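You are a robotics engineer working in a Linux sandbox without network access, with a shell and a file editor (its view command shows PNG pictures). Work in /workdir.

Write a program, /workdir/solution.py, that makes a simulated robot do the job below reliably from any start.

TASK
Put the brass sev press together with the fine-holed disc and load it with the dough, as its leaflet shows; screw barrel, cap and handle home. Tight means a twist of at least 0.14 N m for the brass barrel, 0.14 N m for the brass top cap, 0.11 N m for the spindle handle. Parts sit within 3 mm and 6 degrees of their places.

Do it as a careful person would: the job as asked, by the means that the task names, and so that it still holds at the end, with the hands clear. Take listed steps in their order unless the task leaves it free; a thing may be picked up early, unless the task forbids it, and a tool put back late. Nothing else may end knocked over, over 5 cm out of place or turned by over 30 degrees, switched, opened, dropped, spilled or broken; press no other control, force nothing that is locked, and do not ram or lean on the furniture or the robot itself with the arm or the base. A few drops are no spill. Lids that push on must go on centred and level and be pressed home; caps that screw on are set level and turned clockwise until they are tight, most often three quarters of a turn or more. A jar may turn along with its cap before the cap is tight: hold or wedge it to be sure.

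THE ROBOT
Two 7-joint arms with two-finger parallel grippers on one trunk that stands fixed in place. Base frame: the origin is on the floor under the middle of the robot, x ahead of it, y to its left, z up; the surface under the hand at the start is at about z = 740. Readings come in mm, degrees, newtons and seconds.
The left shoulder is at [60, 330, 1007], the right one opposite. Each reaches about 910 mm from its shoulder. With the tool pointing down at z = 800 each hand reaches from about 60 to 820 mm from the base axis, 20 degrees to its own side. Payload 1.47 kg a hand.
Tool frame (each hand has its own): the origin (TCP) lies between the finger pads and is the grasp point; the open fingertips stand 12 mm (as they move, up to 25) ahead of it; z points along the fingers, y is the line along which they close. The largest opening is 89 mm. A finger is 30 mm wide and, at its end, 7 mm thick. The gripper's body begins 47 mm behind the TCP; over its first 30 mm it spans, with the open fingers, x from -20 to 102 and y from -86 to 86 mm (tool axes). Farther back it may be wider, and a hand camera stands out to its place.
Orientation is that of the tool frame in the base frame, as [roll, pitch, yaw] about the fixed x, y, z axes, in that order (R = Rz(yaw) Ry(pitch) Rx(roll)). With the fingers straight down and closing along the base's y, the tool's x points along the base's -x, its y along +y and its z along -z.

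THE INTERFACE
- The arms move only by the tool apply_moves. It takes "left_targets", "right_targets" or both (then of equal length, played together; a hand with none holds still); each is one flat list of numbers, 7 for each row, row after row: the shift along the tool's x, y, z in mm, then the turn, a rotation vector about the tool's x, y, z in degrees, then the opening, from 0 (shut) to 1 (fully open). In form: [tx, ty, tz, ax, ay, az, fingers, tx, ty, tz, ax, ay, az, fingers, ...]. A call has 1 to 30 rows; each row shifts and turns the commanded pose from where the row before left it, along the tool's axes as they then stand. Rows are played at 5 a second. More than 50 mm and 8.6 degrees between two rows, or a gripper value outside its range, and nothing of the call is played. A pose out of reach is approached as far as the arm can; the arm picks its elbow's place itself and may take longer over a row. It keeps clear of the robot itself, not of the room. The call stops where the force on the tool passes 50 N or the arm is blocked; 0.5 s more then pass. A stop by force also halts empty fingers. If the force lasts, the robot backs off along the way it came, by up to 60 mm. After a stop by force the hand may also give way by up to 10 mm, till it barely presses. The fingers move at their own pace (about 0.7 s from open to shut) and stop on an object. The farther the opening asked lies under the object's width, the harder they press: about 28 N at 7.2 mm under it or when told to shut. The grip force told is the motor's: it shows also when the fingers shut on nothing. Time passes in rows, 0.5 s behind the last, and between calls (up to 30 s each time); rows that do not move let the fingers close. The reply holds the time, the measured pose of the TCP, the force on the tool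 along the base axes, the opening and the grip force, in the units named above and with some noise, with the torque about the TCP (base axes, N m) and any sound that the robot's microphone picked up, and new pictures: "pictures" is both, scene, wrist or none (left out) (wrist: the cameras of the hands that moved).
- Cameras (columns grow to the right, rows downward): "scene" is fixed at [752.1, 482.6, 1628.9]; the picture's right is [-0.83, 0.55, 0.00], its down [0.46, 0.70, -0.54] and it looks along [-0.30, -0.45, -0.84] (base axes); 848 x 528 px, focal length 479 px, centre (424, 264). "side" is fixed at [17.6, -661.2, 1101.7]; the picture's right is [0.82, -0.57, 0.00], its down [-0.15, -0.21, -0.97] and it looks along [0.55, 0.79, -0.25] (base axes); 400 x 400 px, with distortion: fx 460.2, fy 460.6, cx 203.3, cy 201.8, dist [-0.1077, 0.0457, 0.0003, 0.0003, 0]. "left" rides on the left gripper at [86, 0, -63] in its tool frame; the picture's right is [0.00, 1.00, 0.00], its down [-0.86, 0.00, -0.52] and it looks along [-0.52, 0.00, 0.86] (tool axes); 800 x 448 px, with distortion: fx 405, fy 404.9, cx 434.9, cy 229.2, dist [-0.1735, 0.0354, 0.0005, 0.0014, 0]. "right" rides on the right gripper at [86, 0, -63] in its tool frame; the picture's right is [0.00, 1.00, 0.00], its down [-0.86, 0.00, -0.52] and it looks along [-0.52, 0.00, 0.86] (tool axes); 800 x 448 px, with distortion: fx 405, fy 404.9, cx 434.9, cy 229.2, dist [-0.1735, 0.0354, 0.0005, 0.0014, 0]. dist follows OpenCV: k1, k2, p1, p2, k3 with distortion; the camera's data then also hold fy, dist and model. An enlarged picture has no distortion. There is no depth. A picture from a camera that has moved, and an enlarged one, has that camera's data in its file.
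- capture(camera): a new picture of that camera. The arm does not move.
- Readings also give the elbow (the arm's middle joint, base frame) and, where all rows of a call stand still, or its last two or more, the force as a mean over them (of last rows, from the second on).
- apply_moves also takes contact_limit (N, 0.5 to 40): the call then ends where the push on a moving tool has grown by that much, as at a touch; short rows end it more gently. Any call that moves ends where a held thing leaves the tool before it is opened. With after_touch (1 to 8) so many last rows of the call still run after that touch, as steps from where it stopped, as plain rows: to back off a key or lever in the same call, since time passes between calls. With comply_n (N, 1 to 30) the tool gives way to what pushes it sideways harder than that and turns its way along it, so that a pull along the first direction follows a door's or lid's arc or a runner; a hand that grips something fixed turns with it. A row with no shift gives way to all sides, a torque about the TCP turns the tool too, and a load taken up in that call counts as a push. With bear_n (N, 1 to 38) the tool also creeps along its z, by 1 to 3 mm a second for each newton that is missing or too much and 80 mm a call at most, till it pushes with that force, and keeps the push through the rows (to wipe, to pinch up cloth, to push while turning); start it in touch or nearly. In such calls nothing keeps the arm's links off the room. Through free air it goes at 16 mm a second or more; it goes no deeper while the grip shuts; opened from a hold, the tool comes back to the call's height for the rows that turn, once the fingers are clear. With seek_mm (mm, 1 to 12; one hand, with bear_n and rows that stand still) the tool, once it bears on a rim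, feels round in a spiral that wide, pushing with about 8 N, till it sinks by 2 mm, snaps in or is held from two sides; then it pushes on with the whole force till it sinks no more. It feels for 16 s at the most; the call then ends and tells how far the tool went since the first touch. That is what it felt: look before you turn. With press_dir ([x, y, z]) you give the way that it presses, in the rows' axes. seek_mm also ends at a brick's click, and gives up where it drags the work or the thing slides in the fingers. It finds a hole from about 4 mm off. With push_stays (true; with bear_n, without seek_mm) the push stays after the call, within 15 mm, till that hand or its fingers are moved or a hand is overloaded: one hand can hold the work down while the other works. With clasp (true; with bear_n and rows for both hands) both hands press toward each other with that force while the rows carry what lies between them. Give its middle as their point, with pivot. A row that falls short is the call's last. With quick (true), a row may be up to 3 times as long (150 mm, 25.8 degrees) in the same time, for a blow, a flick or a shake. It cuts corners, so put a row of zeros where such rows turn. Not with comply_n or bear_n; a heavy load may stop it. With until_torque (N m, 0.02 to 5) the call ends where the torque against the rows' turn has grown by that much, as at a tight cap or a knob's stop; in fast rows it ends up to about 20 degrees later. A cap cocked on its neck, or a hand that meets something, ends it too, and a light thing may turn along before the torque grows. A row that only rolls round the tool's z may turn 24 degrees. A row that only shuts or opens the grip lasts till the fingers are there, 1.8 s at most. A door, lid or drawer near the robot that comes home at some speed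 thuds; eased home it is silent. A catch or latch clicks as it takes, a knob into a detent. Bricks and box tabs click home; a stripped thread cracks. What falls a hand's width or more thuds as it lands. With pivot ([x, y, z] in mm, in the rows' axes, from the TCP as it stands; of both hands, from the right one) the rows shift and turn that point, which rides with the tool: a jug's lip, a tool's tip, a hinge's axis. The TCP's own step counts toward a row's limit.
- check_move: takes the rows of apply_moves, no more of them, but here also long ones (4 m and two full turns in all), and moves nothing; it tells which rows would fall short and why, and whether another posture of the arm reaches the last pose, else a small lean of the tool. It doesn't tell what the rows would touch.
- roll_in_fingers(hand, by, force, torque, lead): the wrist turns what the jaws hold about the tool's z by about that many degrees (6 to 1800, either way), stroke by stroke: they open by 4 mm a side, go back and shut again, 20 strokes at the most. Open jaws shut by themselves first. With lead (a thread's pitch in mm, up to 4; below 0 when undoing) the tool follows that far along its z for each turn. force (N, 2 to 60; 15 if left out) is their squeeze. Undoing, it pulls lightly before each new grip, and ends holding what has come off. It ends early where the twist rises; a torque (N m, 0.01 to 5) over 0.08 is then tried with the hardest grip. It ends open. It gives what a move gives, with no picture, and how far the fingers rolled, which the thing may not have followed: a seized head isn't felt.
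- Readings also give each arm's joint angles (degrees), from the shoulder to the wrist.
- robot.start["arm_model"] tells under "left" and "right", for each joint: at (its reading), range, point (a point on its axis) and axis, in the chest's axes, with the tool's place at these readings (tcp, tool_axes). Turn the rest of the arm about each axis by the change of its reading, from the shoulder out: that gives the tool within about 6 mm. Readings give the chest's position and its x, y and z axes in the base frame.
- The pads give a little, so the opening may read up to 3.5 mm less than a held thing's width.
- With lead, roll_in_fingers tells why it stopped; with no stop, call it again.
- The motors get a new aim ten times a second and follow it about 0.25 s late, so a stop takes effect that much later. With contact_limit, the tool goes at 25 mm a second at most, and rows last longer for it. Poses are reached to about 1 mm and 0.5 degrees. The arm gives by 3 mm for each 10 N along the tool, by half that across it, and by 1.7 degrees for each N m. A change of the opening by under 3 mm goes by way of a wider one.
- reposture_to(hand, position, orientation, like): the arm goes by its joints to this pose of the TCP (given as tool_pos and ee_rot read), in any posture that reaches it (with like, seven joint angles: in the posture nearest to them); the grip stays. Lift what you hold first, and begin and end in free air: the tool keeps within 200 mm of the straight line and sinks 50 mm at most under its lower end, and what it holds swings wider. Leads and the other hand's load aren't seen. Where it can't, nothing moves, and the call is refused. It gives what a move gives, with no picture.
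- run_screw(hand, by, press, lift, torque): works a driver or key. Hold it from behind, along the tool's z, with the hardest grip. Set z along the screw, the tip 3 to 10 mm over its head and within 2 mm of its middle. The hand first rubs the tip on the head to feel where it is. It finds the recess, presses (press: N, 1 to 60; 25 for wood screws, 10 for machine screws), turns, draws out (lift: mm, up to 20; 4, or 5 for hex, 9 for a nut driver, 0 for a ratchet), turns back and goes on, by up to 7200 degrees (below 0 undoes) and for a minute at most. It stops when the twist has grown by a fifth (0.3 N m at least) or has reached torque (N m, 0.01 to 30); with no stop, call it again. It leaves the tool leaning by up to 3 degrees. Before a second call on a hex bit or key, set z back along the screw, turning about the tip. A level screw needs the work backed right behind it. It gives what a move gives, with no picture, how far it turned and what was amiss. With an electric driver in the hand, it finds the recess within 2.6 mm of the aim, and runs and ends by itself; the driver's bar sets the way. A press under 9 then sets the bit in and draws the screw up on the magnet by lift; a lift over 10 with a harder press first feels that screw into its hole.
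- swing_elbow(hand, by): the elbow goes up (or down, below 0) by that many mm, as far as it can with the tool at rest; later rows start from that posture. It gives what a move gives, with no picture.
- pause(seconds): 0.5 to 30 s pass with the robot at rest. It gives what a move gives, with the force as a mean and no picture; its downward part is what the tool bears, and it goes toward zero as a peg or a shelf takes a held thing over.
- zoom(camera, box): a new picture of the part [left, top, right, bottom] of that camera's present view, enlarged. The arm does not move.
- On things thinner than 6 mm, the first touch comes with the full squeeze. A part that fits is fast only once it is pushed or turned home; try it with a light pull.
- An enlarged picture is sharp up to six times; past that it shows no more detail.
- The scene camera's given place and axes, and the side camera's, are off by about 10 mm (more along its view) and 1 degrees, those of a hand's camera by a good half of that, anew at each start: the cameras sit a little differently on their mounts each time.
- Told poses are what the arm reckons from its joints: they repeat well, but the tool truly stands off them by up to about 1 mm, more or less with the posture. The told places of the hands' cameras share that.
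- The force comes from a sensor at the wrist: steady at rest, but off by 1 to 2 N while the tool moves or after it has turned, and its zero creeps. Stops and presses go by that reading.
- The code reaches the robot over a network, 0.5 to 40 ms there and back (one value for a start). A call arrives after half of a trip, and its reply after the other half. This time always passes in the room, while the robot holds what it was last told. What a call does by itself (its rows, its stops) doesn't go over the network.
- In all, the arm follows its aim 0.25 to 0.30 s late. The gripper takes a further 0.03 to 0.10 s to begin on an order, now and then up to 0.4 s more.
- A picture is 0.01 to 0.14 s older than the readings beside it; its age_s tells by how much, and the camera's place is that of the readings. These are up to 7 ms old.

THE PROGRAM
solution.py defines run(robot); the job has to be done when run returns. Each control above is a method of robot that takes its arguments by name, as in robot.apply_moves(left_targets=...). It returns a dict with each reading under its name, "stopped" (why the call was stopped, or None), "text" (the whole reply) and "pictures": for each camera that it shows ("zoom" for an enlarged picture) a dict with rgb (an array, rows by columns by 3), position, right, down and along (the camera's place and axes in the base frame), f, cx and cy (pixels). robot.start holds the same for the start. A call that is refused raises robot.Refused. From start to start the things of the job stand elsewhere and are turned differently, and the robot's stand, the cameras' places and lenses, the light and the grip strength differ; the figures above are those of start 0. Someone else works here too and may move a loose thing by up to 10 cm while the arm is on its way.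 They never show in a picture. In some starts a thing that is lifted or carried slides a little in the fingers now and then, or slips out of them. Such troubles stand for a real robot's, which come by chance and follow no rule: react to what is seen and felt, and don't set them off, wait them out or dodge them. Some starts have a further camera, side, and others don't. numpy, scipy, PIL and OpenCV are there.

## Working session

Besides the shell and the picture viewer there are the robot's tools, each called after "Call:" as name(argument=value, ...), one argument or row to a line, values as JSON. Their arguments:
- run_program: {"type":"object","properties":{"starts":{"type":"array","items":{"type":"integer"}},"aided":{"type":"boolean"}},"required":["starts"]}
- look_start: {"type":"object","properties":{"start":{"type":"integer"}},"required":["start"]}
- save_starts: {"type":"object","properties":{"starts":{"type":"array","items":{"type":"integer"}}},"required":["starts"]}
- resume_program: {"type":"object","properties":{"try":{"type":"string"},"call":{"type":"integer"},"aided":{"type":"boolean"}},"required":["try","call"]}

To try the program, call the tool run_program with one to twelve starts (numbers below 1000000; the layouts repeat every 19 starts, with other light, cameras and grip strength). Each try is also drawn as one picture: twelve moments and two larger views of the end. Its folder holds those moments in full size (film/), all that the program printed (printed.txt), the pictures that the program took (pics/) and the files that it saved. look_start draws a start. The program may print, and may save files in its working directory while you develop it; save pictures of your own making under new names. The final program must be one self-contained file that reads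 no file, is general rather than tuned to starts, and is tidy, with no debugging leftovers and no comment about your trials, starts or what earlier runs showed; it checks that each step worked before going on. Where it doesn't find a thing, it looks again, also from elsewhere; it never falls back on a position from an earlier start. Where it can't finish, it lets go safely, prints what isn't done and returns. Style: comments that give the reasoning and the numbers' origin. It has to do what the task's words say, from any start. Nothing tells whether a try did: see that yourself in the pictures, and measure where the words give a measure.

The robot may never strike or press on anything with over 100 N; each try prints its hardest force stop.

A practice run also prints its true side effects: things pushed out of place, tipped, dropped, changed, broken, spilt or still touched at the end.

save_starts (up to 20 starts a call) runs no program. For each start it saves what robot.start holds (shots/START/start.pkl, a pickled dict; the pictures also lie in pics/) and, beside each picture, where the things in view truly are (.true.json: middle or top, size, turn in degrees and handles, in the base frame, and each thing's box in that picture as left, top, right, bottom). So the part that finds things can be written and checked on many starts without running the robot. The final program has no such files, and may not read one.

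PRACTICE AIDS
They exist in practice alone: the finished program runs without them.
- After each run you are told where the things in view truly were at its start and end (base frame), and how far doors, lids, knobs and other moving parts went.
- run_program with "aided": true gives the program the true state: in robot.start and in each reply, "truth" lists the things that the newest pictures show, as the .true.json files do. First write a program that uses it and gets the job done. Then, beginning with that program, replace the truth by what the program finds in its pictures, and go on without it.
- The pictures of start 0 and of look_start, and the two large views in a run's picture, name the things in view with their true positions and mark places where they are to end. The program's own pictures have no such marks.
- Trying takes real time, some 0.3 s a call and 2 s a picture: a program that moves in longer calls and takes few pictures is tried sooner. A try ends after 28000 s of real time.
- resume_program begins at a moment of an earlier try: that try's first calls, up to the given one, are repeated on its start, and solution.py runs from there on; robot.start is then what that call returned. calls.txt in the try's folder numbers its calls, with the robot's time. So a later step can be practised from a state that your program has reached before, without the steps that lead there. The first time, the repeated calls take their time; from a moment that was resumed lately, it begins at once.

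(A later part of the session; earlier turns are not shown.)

View /workdir/my/scenes0.png

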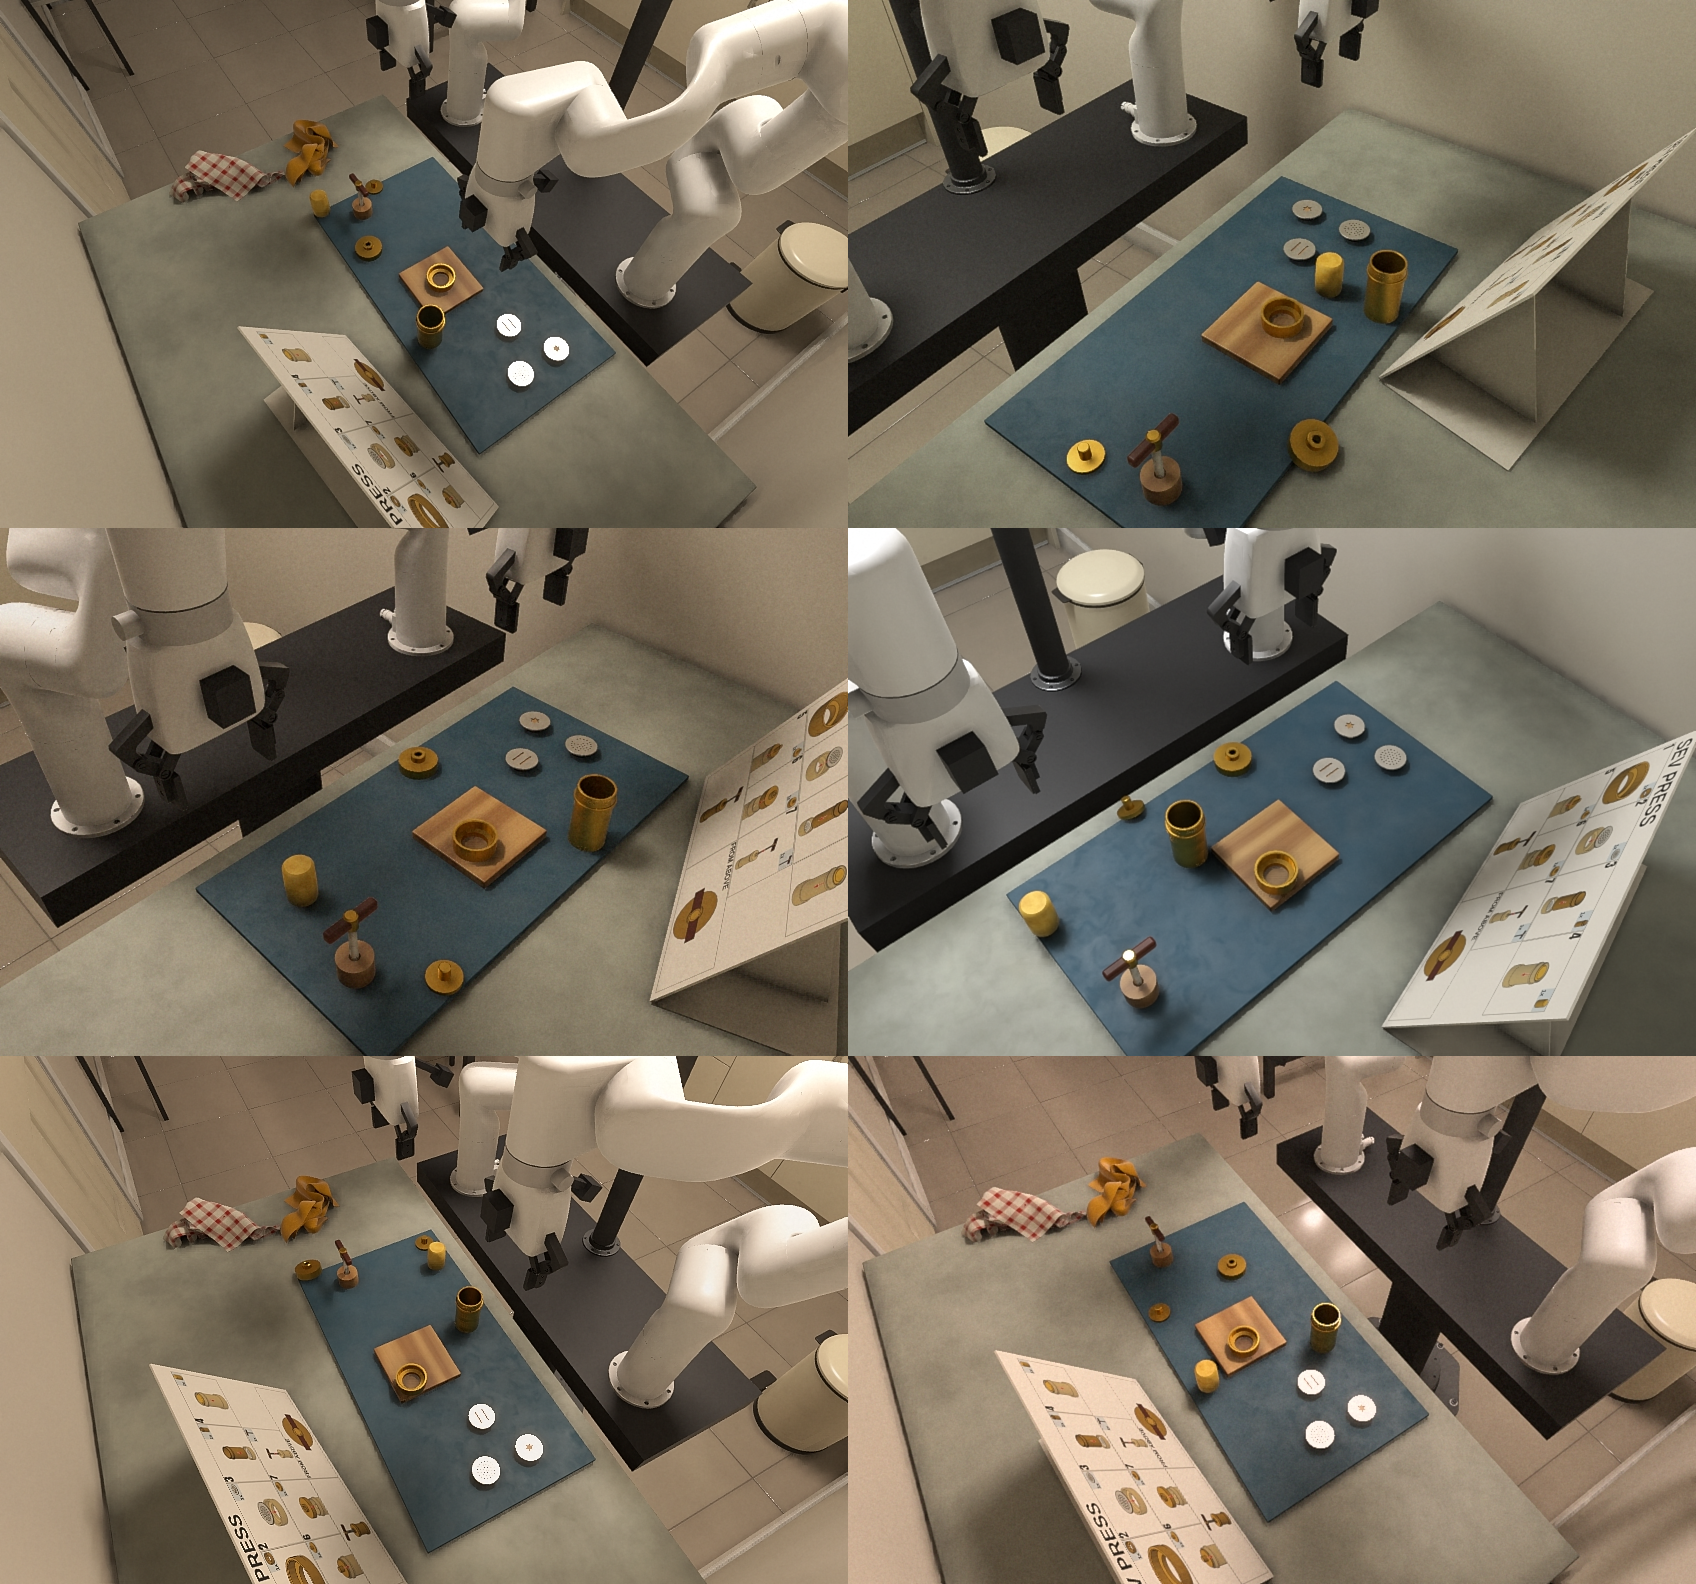

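View /workdir/my/scenes1.png

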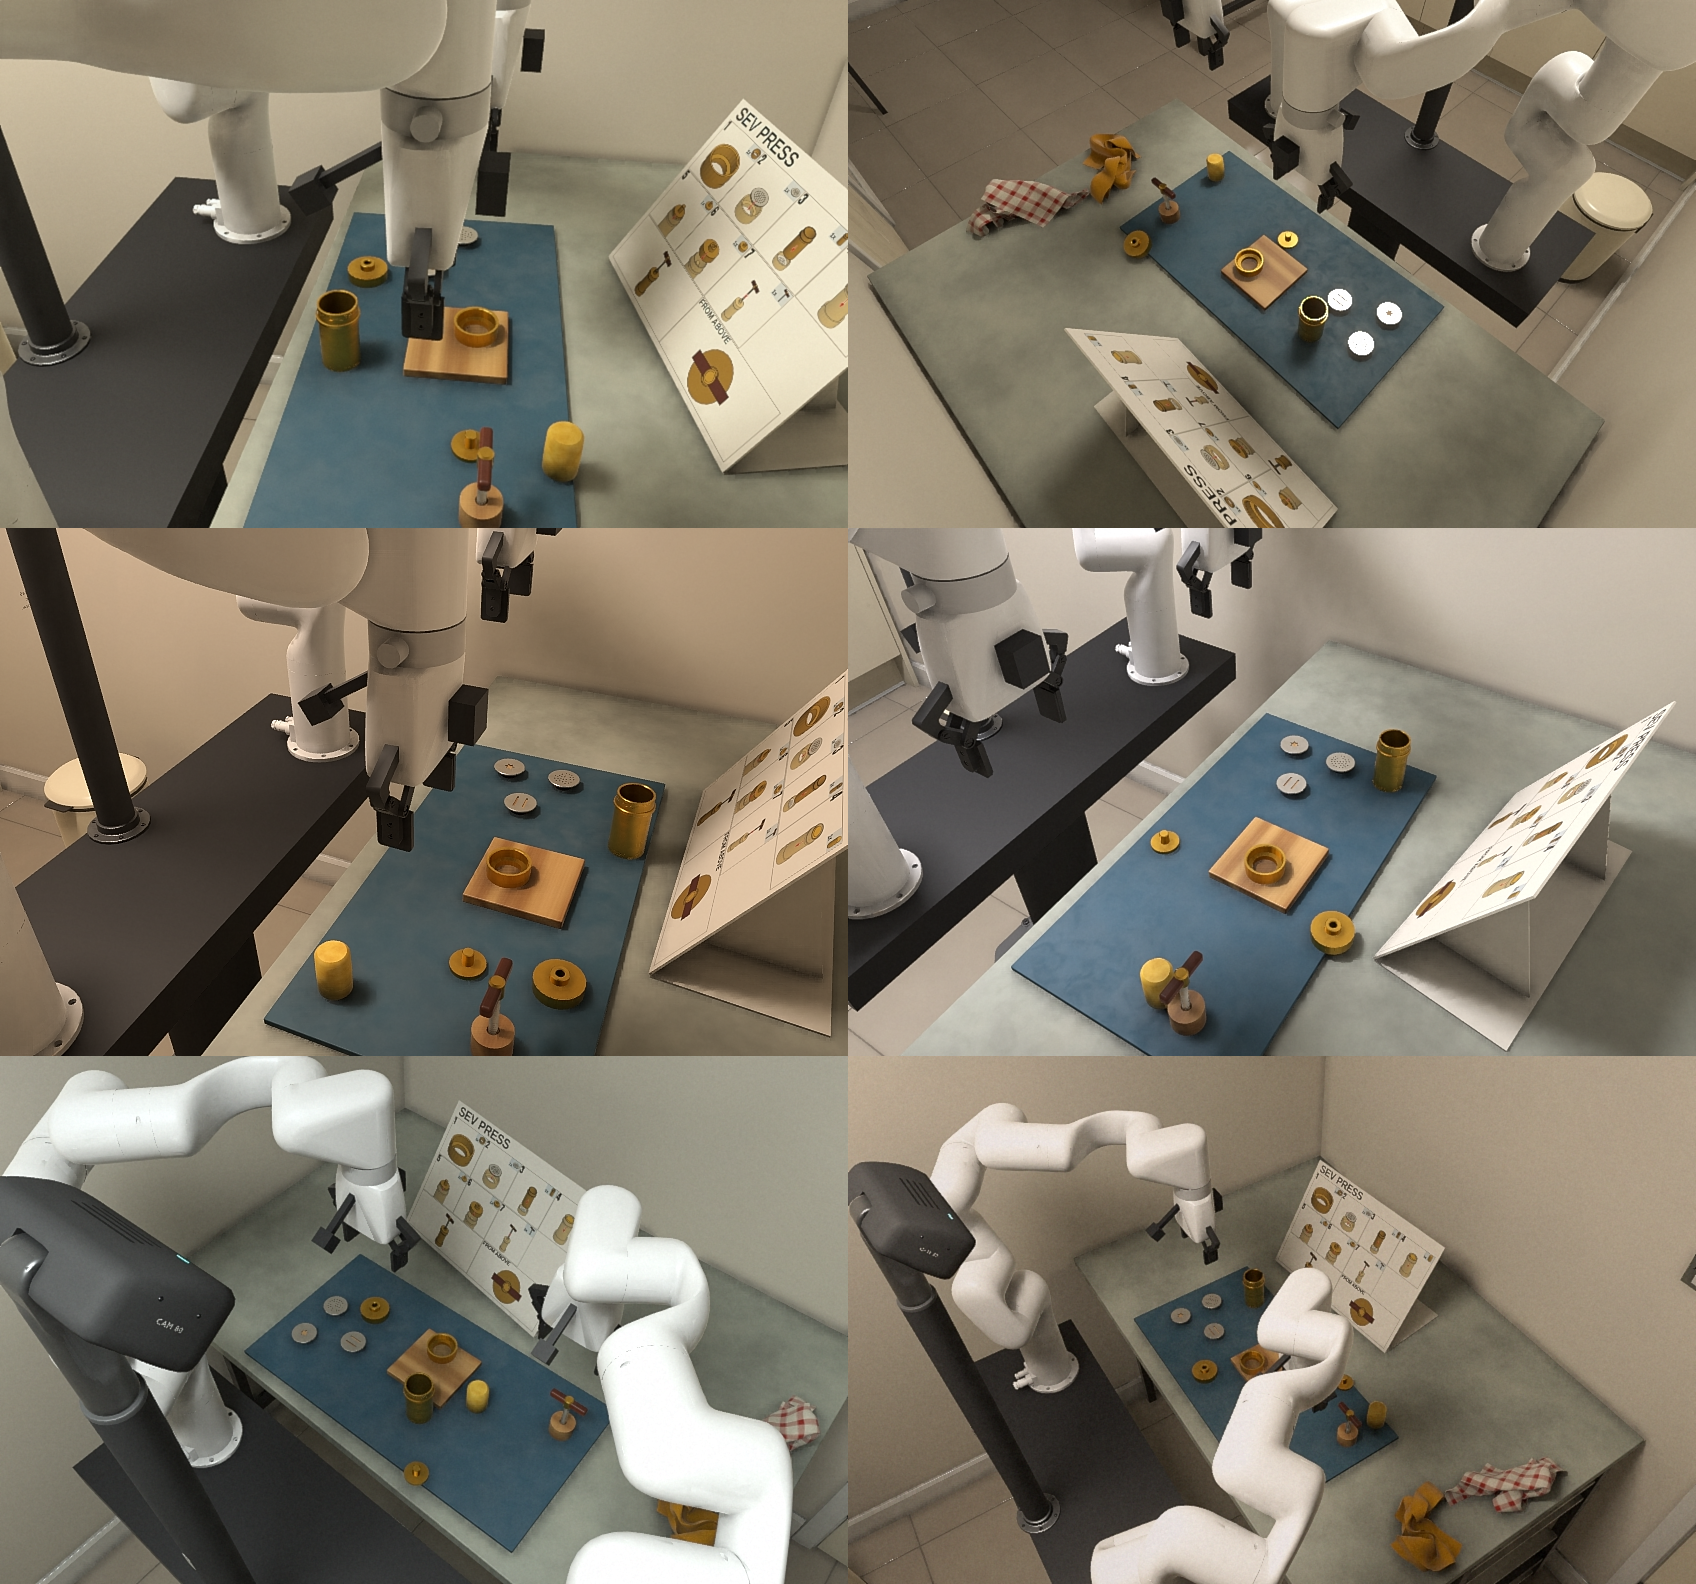

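View /workdir/my/scenes2.png

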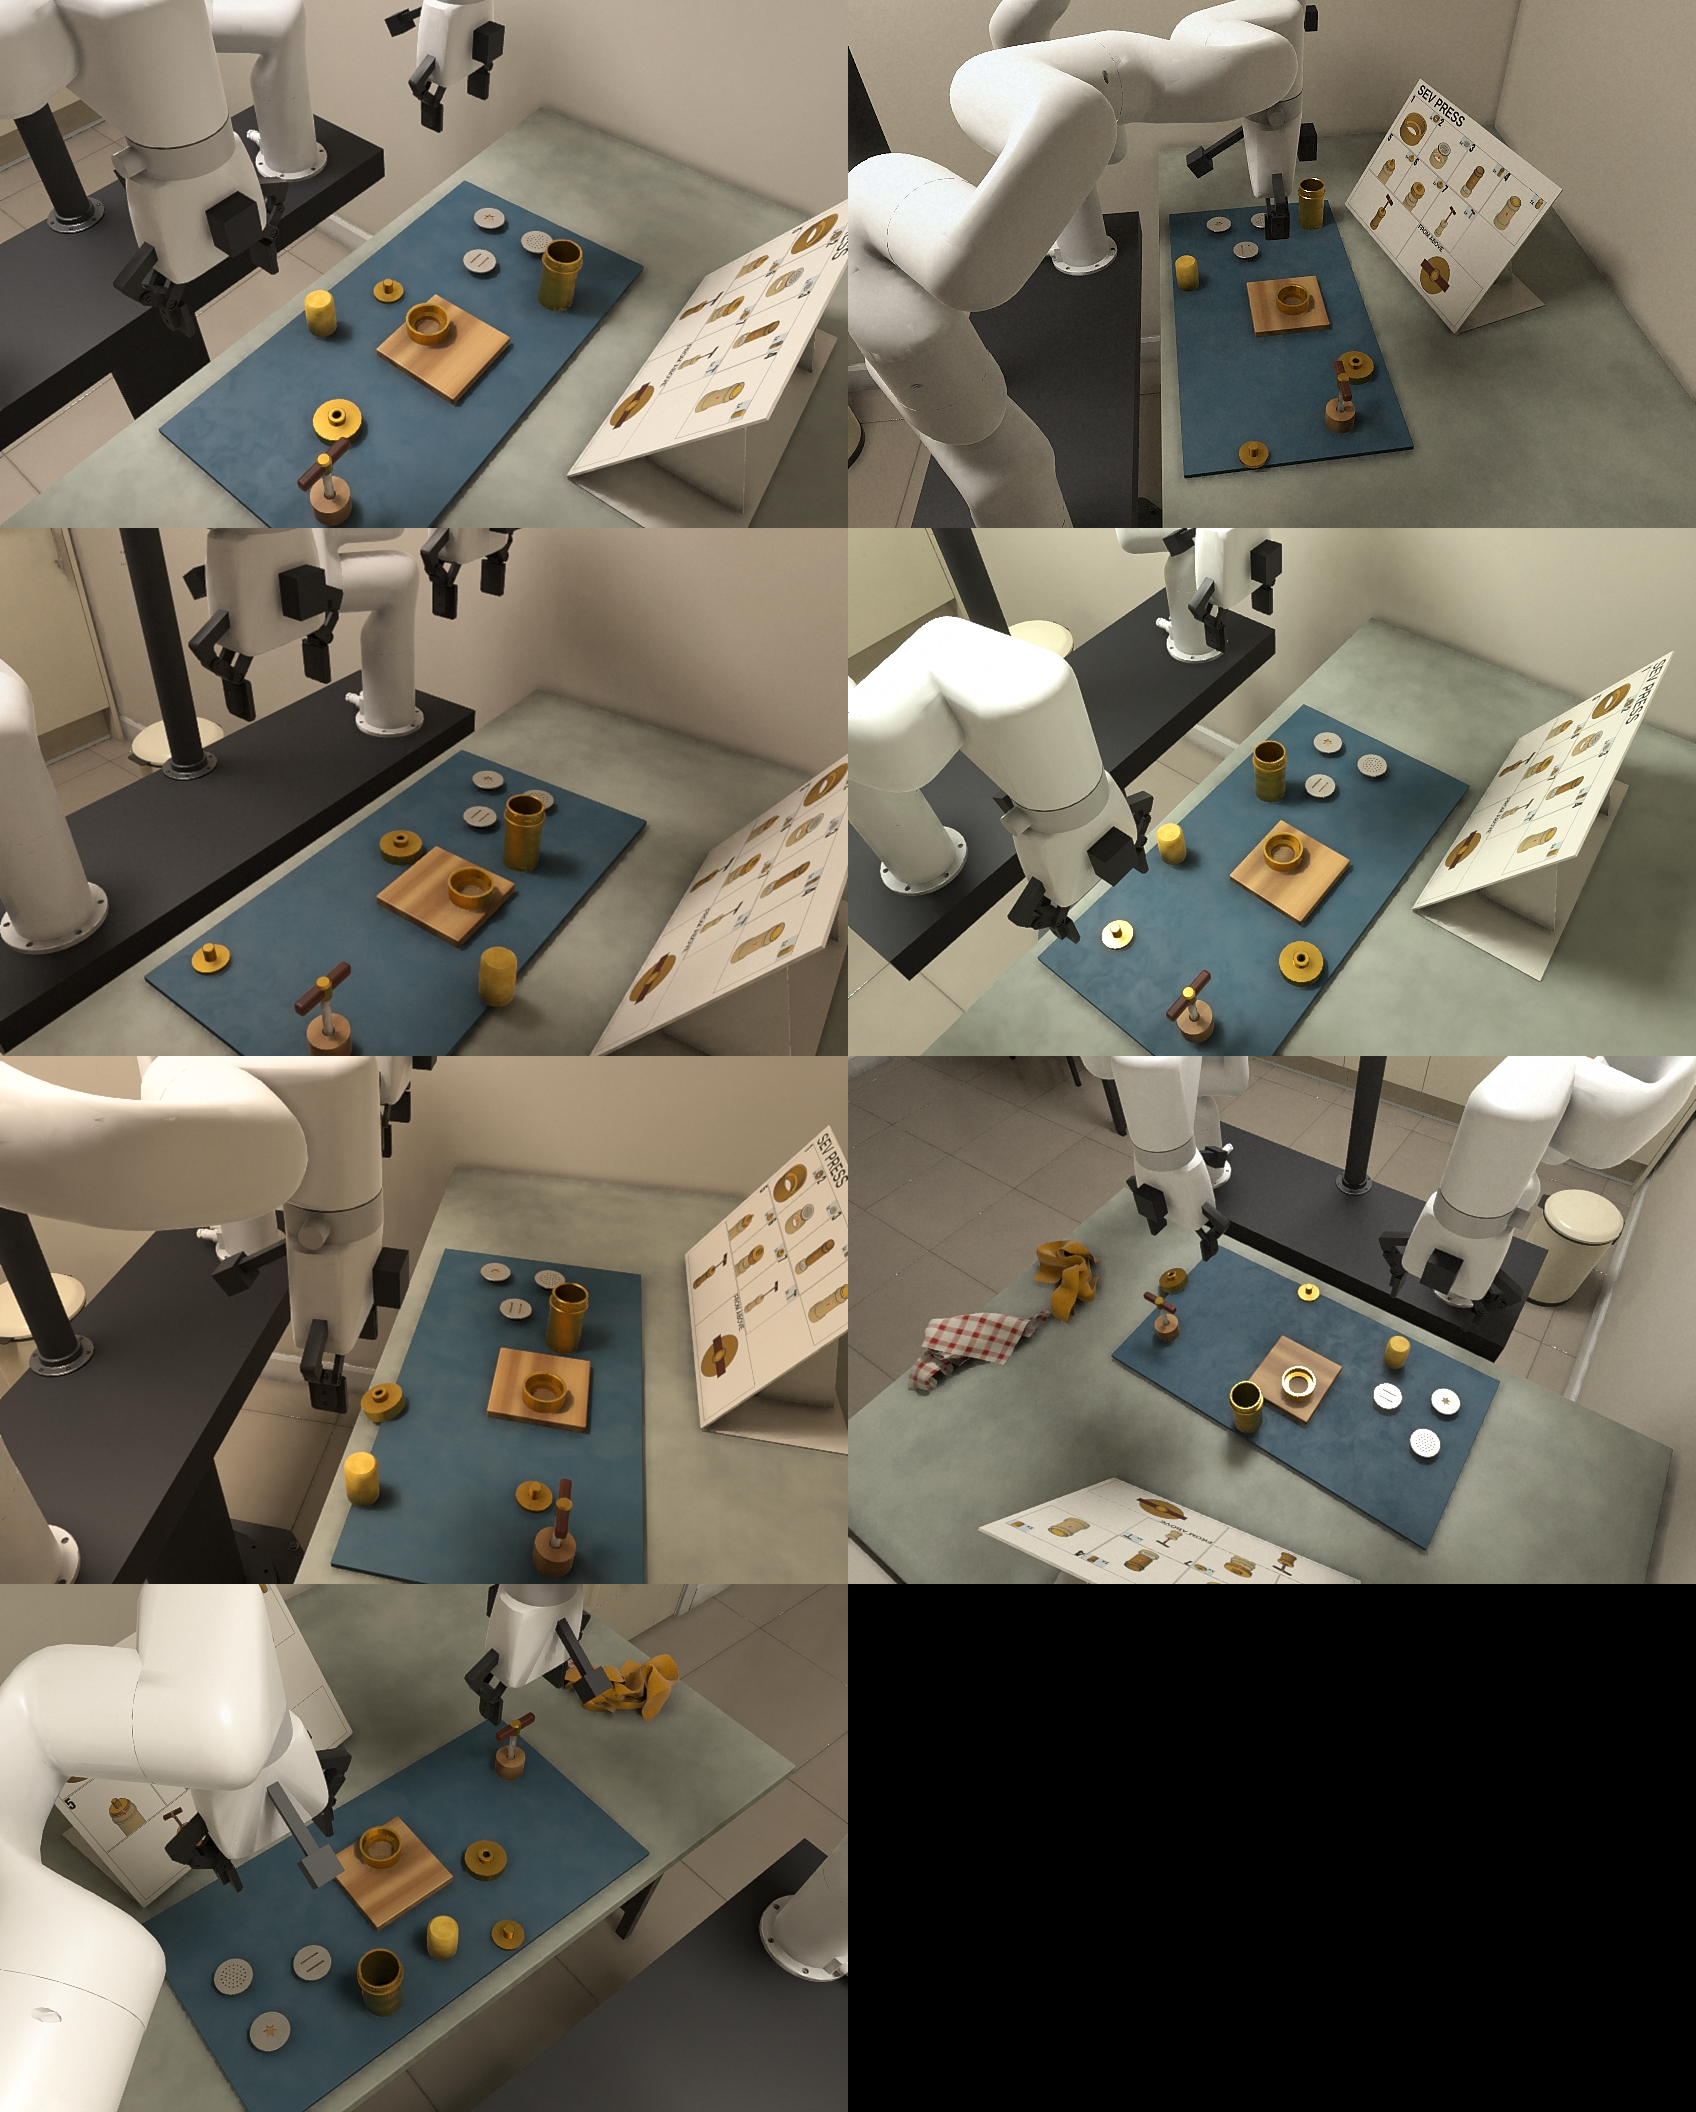

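```bash
cd /workdir; cat > solution.py <<'E'
import numpy as np
def run(robot):
    robot.zoom(camera='scene', box=[490,70,730,340])
    robot.zoom(camera='scene', box=[520,100,630,200])
    robot.zoom(camera='scene', box=[590,140,700,250])
    robot.zoom(camera='scene', box=[510,150,620,260])
    for t in robot.start['truth']: print(t) if not isinstance(t,str) else print(t, robot.start['truth'][t])
    print(robot.start.keys())
    p=robot.start['pictures']['side']
    for n in ['ring','barrel','cap','piston','spindle','fine','dough']:
        ts=robot.start['truth']
        if isinstance(ts,dict): ts=ts['things']
        t=[t for t in ts if n in t['name']][0]
        d=np.array(t['centre'])-p['position']
        u=p['cx']+p['f']*(d@p['right'])/(d@p['along']); v=p['cy']+p['f']*(d@p['down'])/(d@p['along'])
        try: robot.zoom(camera='side', box=[int(u-35),int(v-35),int(u+35),int(v+35)])
        except robot.Refused as e: print(e)
E
```

```text
(no output)
```

Call:
run_program(
  starts=[13],
  aided=true,
)

```text
start 13: the program ran to its end; ended at 0 s after 11 calls; force stops 0; side effects: none; picture: runs/002_start13/film.png
truly, at the start (base frame, mm): brass foot ring middle [441.0, 111.0, 775.0], turned -151.0 degrees; fine-holed disc middle [418.0, 366.0, 763.0], turned -89.0 degrees; gram dough roll middle [260.0, 201.0, 780.0], turned -60.0 degrees; brass piston middle [340.0, -187.0, 762.0], turned -20.0 degrees; brass barrel middle [516.0, 361.0, 797.0], turned -132.0 degrees; brass top cap middle [521.0, -46.0, 763.0], turned -87.0 degrees; spindle handle middle [476.0, -143.0, 802.0], turned -89.0 degrees; star disc middle [328.0, 365.0, 763.0], turned -89.0 degrees; slotted disc middle [375.0, 276.0, 763.0], turned -89.0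 degrees; blue board middle [402.0, 116.0, 760.0], turned -89.0 degrees; sev press leaflet middle [749.0, 247.0, 873.0], turned -75.0 degrees
truly, at the end (base frame, mm): brass foot ring middle [441.0, 111.0, 775.0], turned -151.0 degrees; fine-holed disc middle [418.0, 366.0, 763.0], turned -89.0 degrees; gram dough roll middle [260.0, 201.0, 780.0], turned -60.0 degrees; brass piston middle [340.0, -187.0, 762.0], turned -20.0 degrees; brass barrel middle [516.0, 361.0, 797.0], turned -132.0 degrees; brass top cap middle [521.0, -46.0, 763.0], turned -87.0 degrees; spindle handle middle [476.0, -143.0, 802.0], turned -89.0 degrees; star disc middle [328.0, 365.0, 763.0], turned -89.0 degrees; slotted disc middle [375.0, 276.0, 763.0], turned -89.0 degrees; blue board middle [402.0, 116.0, 760.0], turned -89.0 degrees; sev press leaflet middle [749.0, 247.0, 873.0], turned -75.0 degrees
{'name': 'brass foot ring', 'centre': [441.0, 111.0, 775.0], 'size': [59.0, 59.0, 22.0], 'yaw': -151.0, 'tilt': 0, 'foot_top_z': [764.0, 786.0]}
{'name': 'fine-holed disc', 'centre': [418.0, 366.0, 763.0], 'size': [49.0, 49.0, 2.0], 'yaw': -89.0, 'tilt': 0, 'foot_top_z': [762.0, 764.0]}
{'name': 'gram dough roll', 'centre': [260.0, 201.0, 780.0], 'size': [40.0, 40.0, 60.0], 'yaw': -60.0, 'tilt': 0, 'foot_top_z': [750.0, 810.0]}
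{'name': 'brass piston', 'centre': [340.0, -187.0, 762.0], 'size': [43.0, 43.0, 25.0], 'yaw': -20.0, 'tilt': 0, 'foot_top_z': [750.0, 775.0]}
{'name': 'brass barrel', 'centre': [516.0, 361.0, 797.0], 'size': [55.0, 55.0, 95.0], 'yaw': -132.0, 'tilt': 0, 'foot_top_z': [750.0, 845.0]}
{'name': 'brass top cap', 'centre': [521.0, -46.0, 763.0], 'size': [59.0, 59.0, 26.0], 'yaw': -87.0, 'tilt': 0, 'foot_top_z': [750.0, 776.0]}
{'name': 'spindle handle', 'centre': [476.0, -143.0, 802.0], 'size': [70.0, 16.0, 104.0], 'yaw': -89.0, 'tilt': 0, 'foot_top_z': [750.0, 854.0]}
{'name': 'star disc', 'centre': [328.0, 365.0, 763.0], 'size': [49.0, 49.0, 2.0], 'yaw': -89.0, 'tilt': 0, 'foot_top_z': [762.0, 764.0]}
{'name': 'slotted disc', 'centre': [375.0, 276.0, 763.0], 'size': [49.0, 49.0, 2.0], 'yaw': -89.0, 'tilt': 0, 'foot_top_z': [762.0, 764.0]}
{'name': 'blue board', 'centre': [402.0, 116.0, 760.0], 'size': [640.0, 340.0, 40.0], 'yaw': -89.0, 'tilt': 0, 'foot_top_z': [740.0, 780.0]}
{'name': 'sev press leaflet', 'centre': [749.0, 247.0, 873.0], 'size': [420.0, 193.0, 265.0], 'yaw': -75.0, 'tilt': 0, 'foot_top_z': [740.0, 1005.0]}
dict_keys(['stopped', 'text', 'clock', 'left_tool_pos', 'left_ee_rot', 'left_force', 'left_moment', 'left_grip_width', 'left_grasp_force', 'left_joint angles', 'left_elbow', 'right_tool_pos', 'right_ee_rot', 'right_force', 'right_moment', 'right_grip_width', 'right_grasp_force', 'right_joint angles', 'right_elbow', 'chest position', 'chest axes', 'truth', 'pictures', 'arm_model'])
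```

```bash
cd /workdir; ls runs/002_start13 runs/002_start13/pics; cat runs/002_start13/calls.txt; cat > mont.py <<'E'
import sys
from PIL import Image, ImageDraw
def mont(out, files, cols=2, w=None, label=True):
    ims=[Image.open(f).convert('RGB') for f in files]
    if w: ims=[i.resize((w,int(i.height*w/i.width)),Image.LANCZOS) for i in ims]
    W=max(i.width for i in ims);H=max(i.height for i in ims)
    M=Image.new('RGB',(W*cols,H*((len(ims)+cols-1)//cols)))
    for k,i in enumerate(ims):
        if label: ImageDraw.Draw(i).text((3,3),'/'.join(files[k].split('/')[1::2]),fill=(0,255,0))
        M.paste(i,(W*(k%cols),H*(k//cols)))
    M.save(out); print(M.size)
if __name__=='__main__':
    mont(sys.argv[1],sys.argv[4:],int(sys.argv[2]),int(sys.argv[3]) or None)
E
P=runs/002_start13/pics; python3 mont.py my/a.png 2 700 $(ls $P/*zoom*.png | head -4);  python3 mont.py my/b.png 4 400 $(ls $P/*zoom*.png | tail -7); cat $P/001*.json; file $P/*.png
```

```text
runs/002_start13:
calls.txt
film
film.png
pics
printed.txt
solution.py

runs/002_start13/pics:
000_left.json
000_left.png
000_right.json
000_right.png
000_scene.json
000_scene.png
000_side.json
000_side.png
001_zoom.json
001_zoom.png
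002_zoom.json
002_zoom.png
003_zoom.json
003_zoom.png
004_zoom.json
004_zoom.png
005_zoom.json
005_zoom.png
006_zoom.json
006_zoom.png
007_zoom.json
007_zoom.png
008_zoom.json
008_zoom.png
009_zoom.json
009_zoom.png
010_zoom.json
010_zoom.png
011_zoom.json
011_zoom.png
1 0.1 s zoom
2 0.1 s zoom
3 0.1 s zoom
4 0.2 s zoom
5 0.2 s zoom
6 0.2 s zoom
7 0.3 s zoom
8 0.3 s zoom
9 0.3 s zoom
10 0.3 s zoom
11 0.4 s zoom
(1400, 870)
(1600, 800)
{"position": [295.8, -820.8, 1651.5], "right": [0.9889, -0.1486, 0.0], "down": [-0.0961, -0.6394, -0.7628], "along": [0.1133, 0.7544, -0.6466], "f": 1418.4, "cx": 60.3, "cy": 379.4, "age_s": 0.054}bash: file: command not found
```

View /workdir/my/a.png

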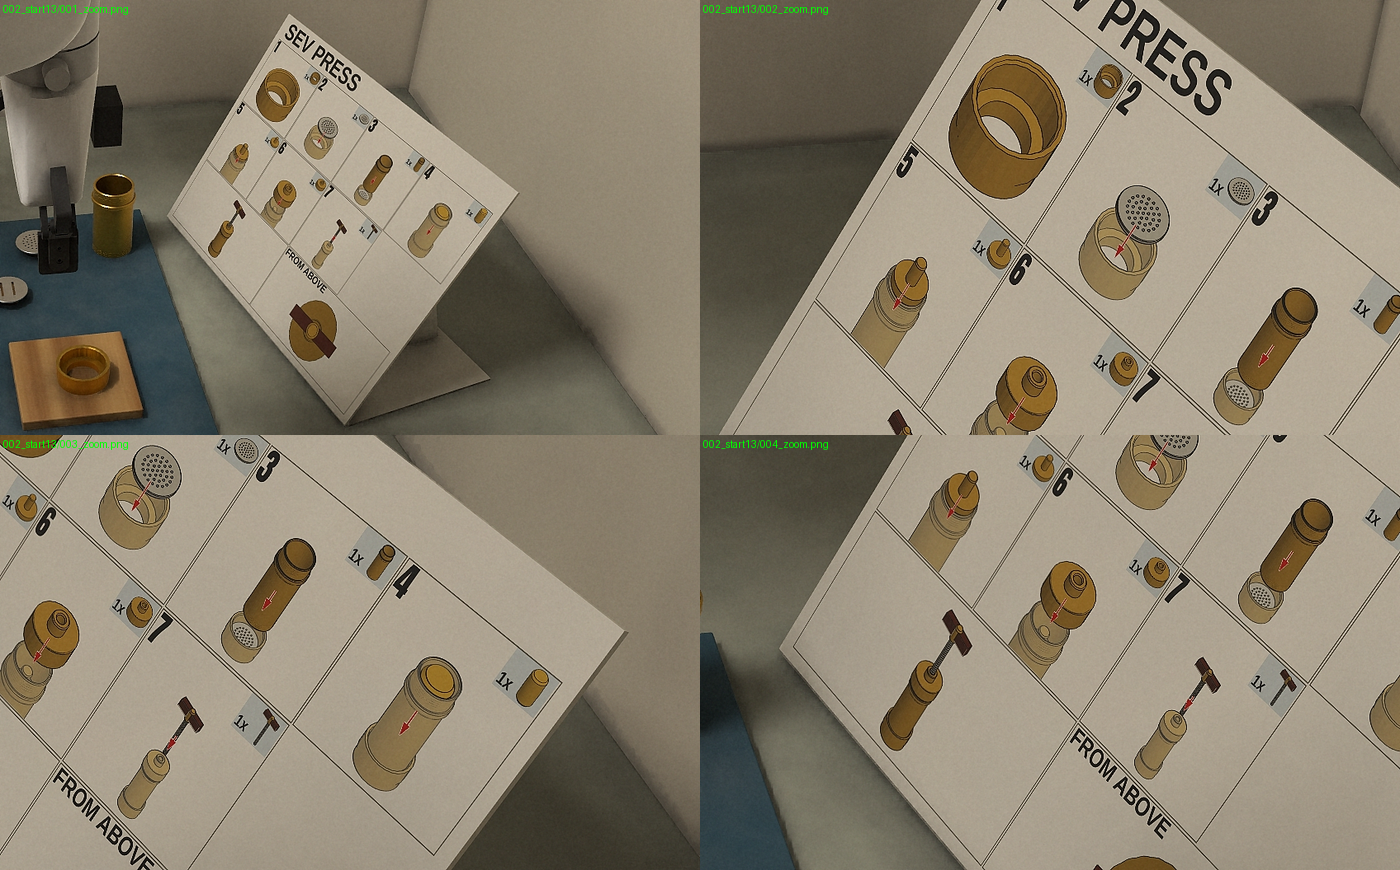

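View /workdir/my/b.png

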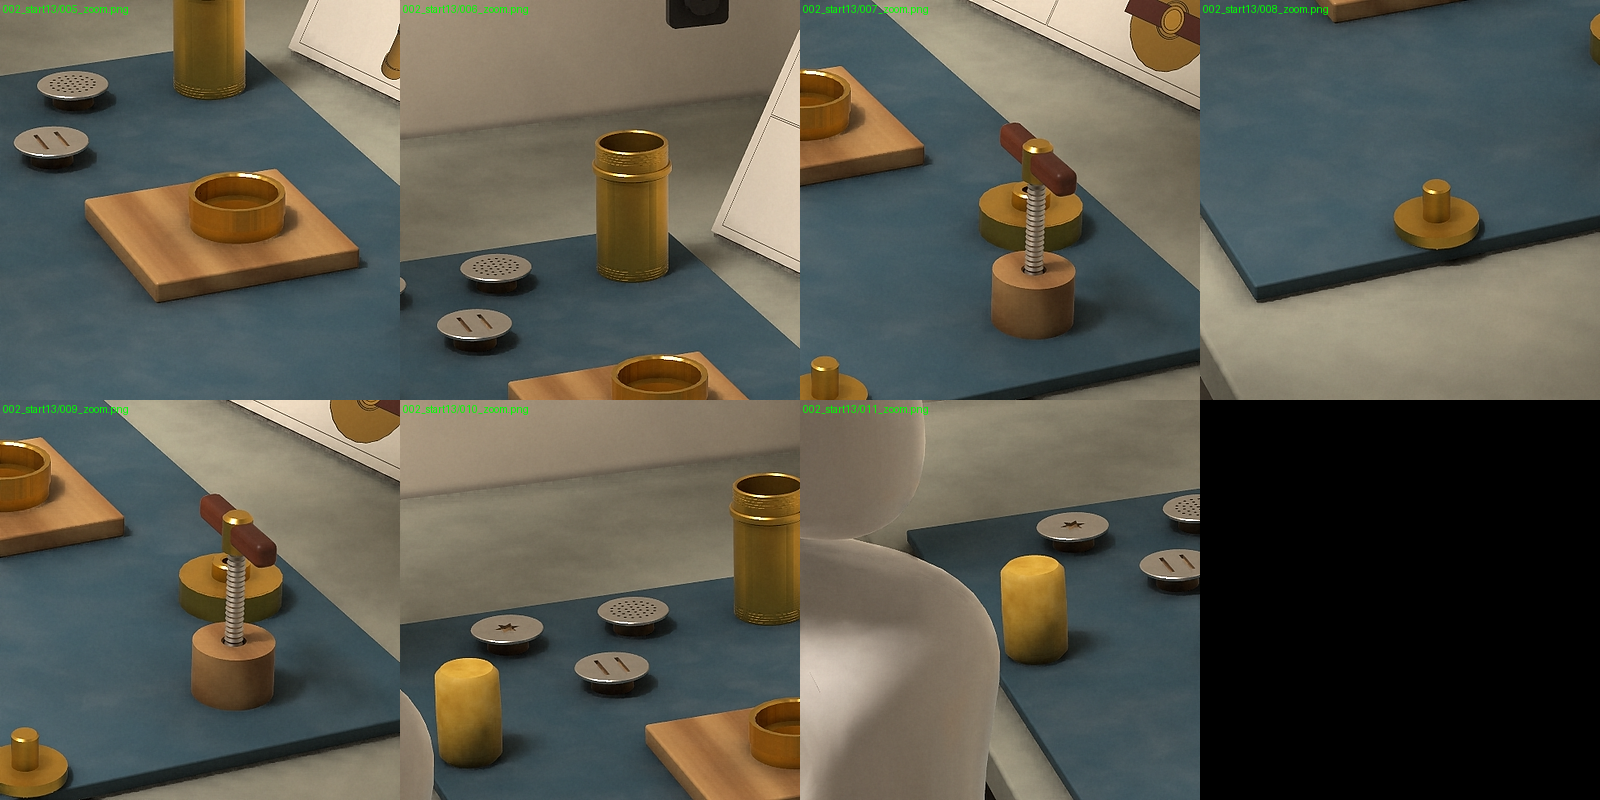

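```bash
cd /workdir; mkdir -p dev; cat > dev/lib0.py <<'E'
import numpy as np, pickle
from scipy.spatial.transform import Rotation as Rot
FULL=89.0
def down(az):
    a=np.radians(az); x=np.array([np.cos(a),np.sin(a),0]); z=np.array([0,0,-1.])
    return np.column_stack([x,np.cross(z,x),z])
def tip(w):
    return 12+np.sqrt(55**2-(35.465-(FULL-w)/2)**2)-42.04
class Rig:
    def __init__(s,robot):
        s.r=robot; s.last=robot.start; s.truth={}
        s.note(robot.start)
        s.L=Arm(s,'left'); s.R=Arm(s,'right')
    def note(s,rep):
        if 'left_tool_pos' in rep: s.last=rep
        for t in rep.get('truth',[]) or []: s.truth[t['name']]=t
        return rep
    def call(s,name,**kw): return s.note(getattr(s.r,name)(**kw))
    def T(s,n): return [t for k,t in s.truth.items() if n in k][0]
    def c(s,n): return np.array(s.T(n)['centre'])
    def zoom(s,cam,p,half):
        pic=s.r.start['pictures'].get(cam) if cam in('scene','side') else getattr(s,cam[0].upper()).cam()
        if pic is None: pic=s.r.start['pictures'][cam]=s.call('capture',camera=cam)['pictures'][cam]
        d=np.array(p)-pic['position']; z=d@pic['along']
        u=pic['cx']+pic['f']*(d@pic['right'])/z; v=pic['cy']+pic['f']*(d@pic['down'])/z; h=half*pic['f']/z
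        H,W=pic['rgb'].shape[:2] if 'rgb' in pic else (448,800)
        try: return s.call('zoom',camera=cam,box=[int(max(0,u-h)),int(max(0,v-h)),int(min(W,u+h)),int(min(H,v+h))])
        except s.r.Refused as e: print('refused',e)
class Arm:
    def __init__(s,rig,side):
        s.g=rig; s.side=side; s.open=FULL if s.width>85 else s.width
        if rig.last[side+'_grasp_force']>3: s.open=0
    pos=property(lambda s:np.array(s.g.last[s.side+'_tool_pos'],float))
    rot=property(lambda s:Rot.from_euler('xyz',s.g.last[s.side+'_ee_rot'],degrees=True).as_matrix())
    width=property(lambda s:s.g.last[s.side+'_grip_width'])
    az=property(lambda s:np.degrees(np.arctan2(s.rot[1,0],s.rot[0,0])))
    def cam(s):
        R=s.rot
        return dict(position=s.pos+R@[86,0,-63],right=R[:,1],down=R@[-.857,0,-.515],along=R@[-.515,0,.857],f=405,cx=434.9,cy=229.2)
    def say(s,tag=''):
        l=s.g.last;k=s.side
        print(tag,'t',l['clock'],l[k+'_tool_pos'],l[k+'_ee_rot'],'F',l[k+'_force'],'M',l[k+'_moment'],'w',l[k+'_grip_width'],l[k+'_grasp_force'],'j7',l[k+'_joint angles'][6],l['stopped'], s.extra())
    def extra(s):
        return [x for x in s.g.last['text'].split('\n') if not x.startswith(('left_','right_','chest','clock'))]
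    def play(s,rows,**kw):
        for i in range(0,len(rows),30):
            rep=s.g.call('apply_moves',**{s.side+'_targets':[float(v) for r in rows[i:i+30] for v in r]},**kw)
            if rep['stopped']: break
        return rep
    def go(s,pos=None,rot=None,open=None,step=35,turn=None,hold=0,**kw):
        if open is not None: s.open=open
        p0,R0=s.pos,s.rot
        p1=p0 if pos is None else np.array(pos,float)
        rv=np.zeros(3) if rot is None else Rot.from_matrix(R0.T@rot).as_rotvec(degrees=True)
        if turn is not None: rv=np.array([0,0,-turn])
        n=int(max(1,np.ceil(np.linalg.norm(p1-p0)/step),np.ceil(np.linalg.norm(rv)/8)))
        rows=[];R=R0
        for i in range(n):
            rows.append([*(R.T@(p1-p0)/n),*(rv/n),s.open/FULL]); R=R@Rot.from_rotvec(rv/n,degrees=True).as_matrix()
        rows+=[[0]*6+[s.open/FULL]]*hold
        return s.play(rows,**kw)
    def grip(s,w,n=2):
        s.open=w; return s.play([[0]*6+[w/FULL]]*n)
E
cat dev/lib0.py - > solution.py <<'E'
def run(robot):
    g=Rig(robot); L,R=g.L,g.R
    R.go([330,-330,1050]); R.say()
    ring=g.c('ring'); disc=g.c('fine')
    def shot(a,p,half,full=False):
        if full: g.call('capture',camera=a.side)
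        r=g.zoom(a.side,p,half); a.say('shot'); print(g.last[a.side+'_joint angles'], r.keys(), r['pictures']['zoom']['rgb'].shape)
    L.go([ring[0],ring[1],900]); shot(L,ring,45,True)
    L.go(turn=90); shot(L,ring,45,True)
    L.go(turn=90); shot(L,ring,45,True)
    L.go([disc[0],disc[1],900],turn=-90); shot(L,disc,45,True)
    b=g.c('barrel')
    L.go([b[0],b[1],920],turn=-70); shot(L,b+[0,0,20],70,True)
    # touch the board with different openings
    L.go([330,180,900])
    for w in (89,59,49,14,0):
        L.go([330,180,785],open=w,hold=3); L.say('pre')
        L.go([330,180,755],step=1,contact_limit=3); L.say('touch %d %.1f'%(w,tip(w)))
    L.go([330,180,950],open=89); L.go([330,330,1050])
    for n,h in (('cap',880),('piston',880),('dough',900),('spindle',920)):
        c=g.c(n); R.go([c[0],c[1],h]); shot(R,c,70 if n=='spindle' else 45)
E
```

```text
(no output)
```

Call:
run_program(
  starts=[0],
  aided=true,
)

```text
start 0: the program ran to its end; ended at 53 s after 37 calls; force stops 0; side effects: none; picture: runs/003_start0/film.png
truly, at the start (base frame, mm): brass foot ring middle [433.0, 91.0, 775.0], turned -90.0 degrees; fine-holed disc middle [423.0, 341.0, 763.0], turned -90.0 degrees; gram dough roll middle [552.0, -224.0, 780.0], turned -80.0 degrees; brass piston middle [413.0, -219.0, 762.0], turned 158.0 degrees; brass barrel middle [521.0, 180.0, 797.0], turned -164.0 degrees; brass top cap middle [516.0, -68.0, 763.0], turned -21.0 degrees; spindle handle middle [473.0, -169.0, 802.0], turned -90.0 degrees; slotted disc middle [378.0, 251.0, 763.0], turned -90.0 degrees; blue board middle [403.0, 91.0, 760.0], turned -90.0 degrees; star disc middle [333.0, 341.0, 763.0], turned -90.0 degrees; sev press leaflet middle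 [722.0, 302.0, 873.0], turned -81.0 degrees; saffron napkin middle [483.0, -412.0, 760.0], its own corners [[573.0, -337.0, 741.0], [464.0, -367.0, 741.0], [414.0, -400.0, 741.0], [534.0, -479.0, 744.0]], 23% lying open
truly, at the end (base frame, mm): brass foot ring middle [433.0, 91.0, 775.0], turned -90.0 degrees; fine-holed disc middle [423.0, 341.0, 763.0], turned -90.0 degrees; gram dough roll middle [552.0, -224.0, 780.0], turned -80.0 degrees; brass piston middle [413.0, -219.0, 762.0], turned 158.0 degrees; brass barrel middle [521.0, 180.0, 797.0], turned -164.0 degrees; brass top cap middle [516.0, -68.0, 763.0], turned -21.0 degrees; spindle handle middle [473.0, -169.0, 802.0], turned -90.0 degrees; star disc middle [333.0, 341.0, 763.0], turned -90.0 degrees; saffron napkin middle [483.0, -412.0, 760.0], its own corners [[573.0, -337.0, 741.0], [464.0, -367.0, 741.0], [414.0, -400.0, 741.0], [534.0, -479.0, 744.0]], 23% lying open; slotted disc middle [378.0, 251.0, 763.0], turned -90.0 degrees; blue board middle [403.0, 91.0, 760.0], turned -90.0 degrees; red checked tea towel middle [709.0, -445.0, 767.0], its own corners [[835.0, -480.0, 745.0], [733.0, -444.0, 741.0], [570.0, -405.0, 743.0], [707.0, -372.0, 741.0]], 18% lying open; sev press leaflet middle [722.0, 302.0, 873.0], turned -81.0 degrees
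n row 12 (left hand): the force on the tool changed by as much as was asked; the commanded pose now lies on the row's line, as far along as the tool got ["left joints allow a turn about the tool's z of: [50.0, -310.0]", "stopped in row 12 (left hand): the force on the tool changed by as much as was asked; the commanded pose now lies on the row's line, as far along as the tool got"]
pre t 39.2 [329.5, 180.0, 784.7] [179.9, 0.0, -160.1] F [-0.3, 0.3, -0.1] M [-0.05, -0.04, 0.0] w 0.0 22.9 j7 -124.3 None ["left joints allow a turn about the tool's z of: [90.0, -310.0]"]
touch 0 24.2 t 42.3 [329.5, 179.8, 774.4] [179.9, 0.0, -160.2] F [-0.2, -0.1, 0.0] M [0.0, -0.03, 0.0] w 0.0 22.5 j7 -125.7 stopped in row 13 (left hand): the force on the tool changed by as much as was asked; the commanded pose now lies on the row's line, as far along as the tool got ["left joints allow a turn about the tool's z of: [50.0, -310.0]", "stopped in row 13 (left hand): the force on the tool changed by as much as was asked; the commanded pose now lies on the row's line, as far along as the tool got"]
shot t 48.5 [515.9, -67.5, 879.9] [-179.8, -0.1, -179.9] F [0.4, -0.4, 0.4] M [0.06, 0.06, 0.0] w 88.9 0.0 j7 -159.4 None ["right joints allow a turn about the tool's z of: [360.0, -20.0]"]
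[61.6, 19.3, -34.5, 111.0, 13.3, 53.8, -159.4] dict_keys(['stopped', 'text', '2.39 times; it has an f, cx and cy of its own', 'truth', 'pictures']) (448, 800, 3)
shot t 50.4 [412.6, -219.6, 879.1] [180.0, 0.0, -179.9] F [0.3, -0.1, 0.2] M [0.0, 0.05, -0.01] w 88.9 0.0 j7 -151.4 None ["right joints allow a turn about the tool's z of: [340.0, -60.0]"]
[60.2, -16.0, -42.5, 144.8, -14.5, 48.0, -151.4] dict_keys(['stopped', 'text', '2.39 times; it has an f, cx and cy of its own', 'truth', 'pictures']) (448, 800, 3)
shot t 51.9 [552.7, -223.6, 900.2] [-179.9, -0.2, -179.9] F [0.0, -0.2, 0.1] M [0.02, 0.0, 0.0] w 88.9 0.1 j7 -175.5 None ["right joints allow a turn about the tool's z of: [360.0, 0.0]"]
[49.4, 13.7, -39.5, 115.0, 10.5, 55.1, -175.5] dict_keys(['stopped', 'text', '2.41 times; it has an f, cx and cy of its own', 'truth', 'pictures']) (448, 800, 3)
shot t 53.1 [472.9, -170.0, 919.9] [-179.9, 0.1, -179.9] F [0.2, -0.3, 0.3] M [0.05, 0.03, 0.0] w 88.9 0.2 j7 -157.4 None ["right joints allow a turn about the tool's z of: [330.0, -10.0]"]
[57.2, -2.4, -35.6, 127.3, -1.9, 54.6, -157.4] dict_keys(['stopped', 'text', '1.50 times; it has an f, cx and cy of its own', 'truth', 'pictures']) (448, 800, 3)
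```

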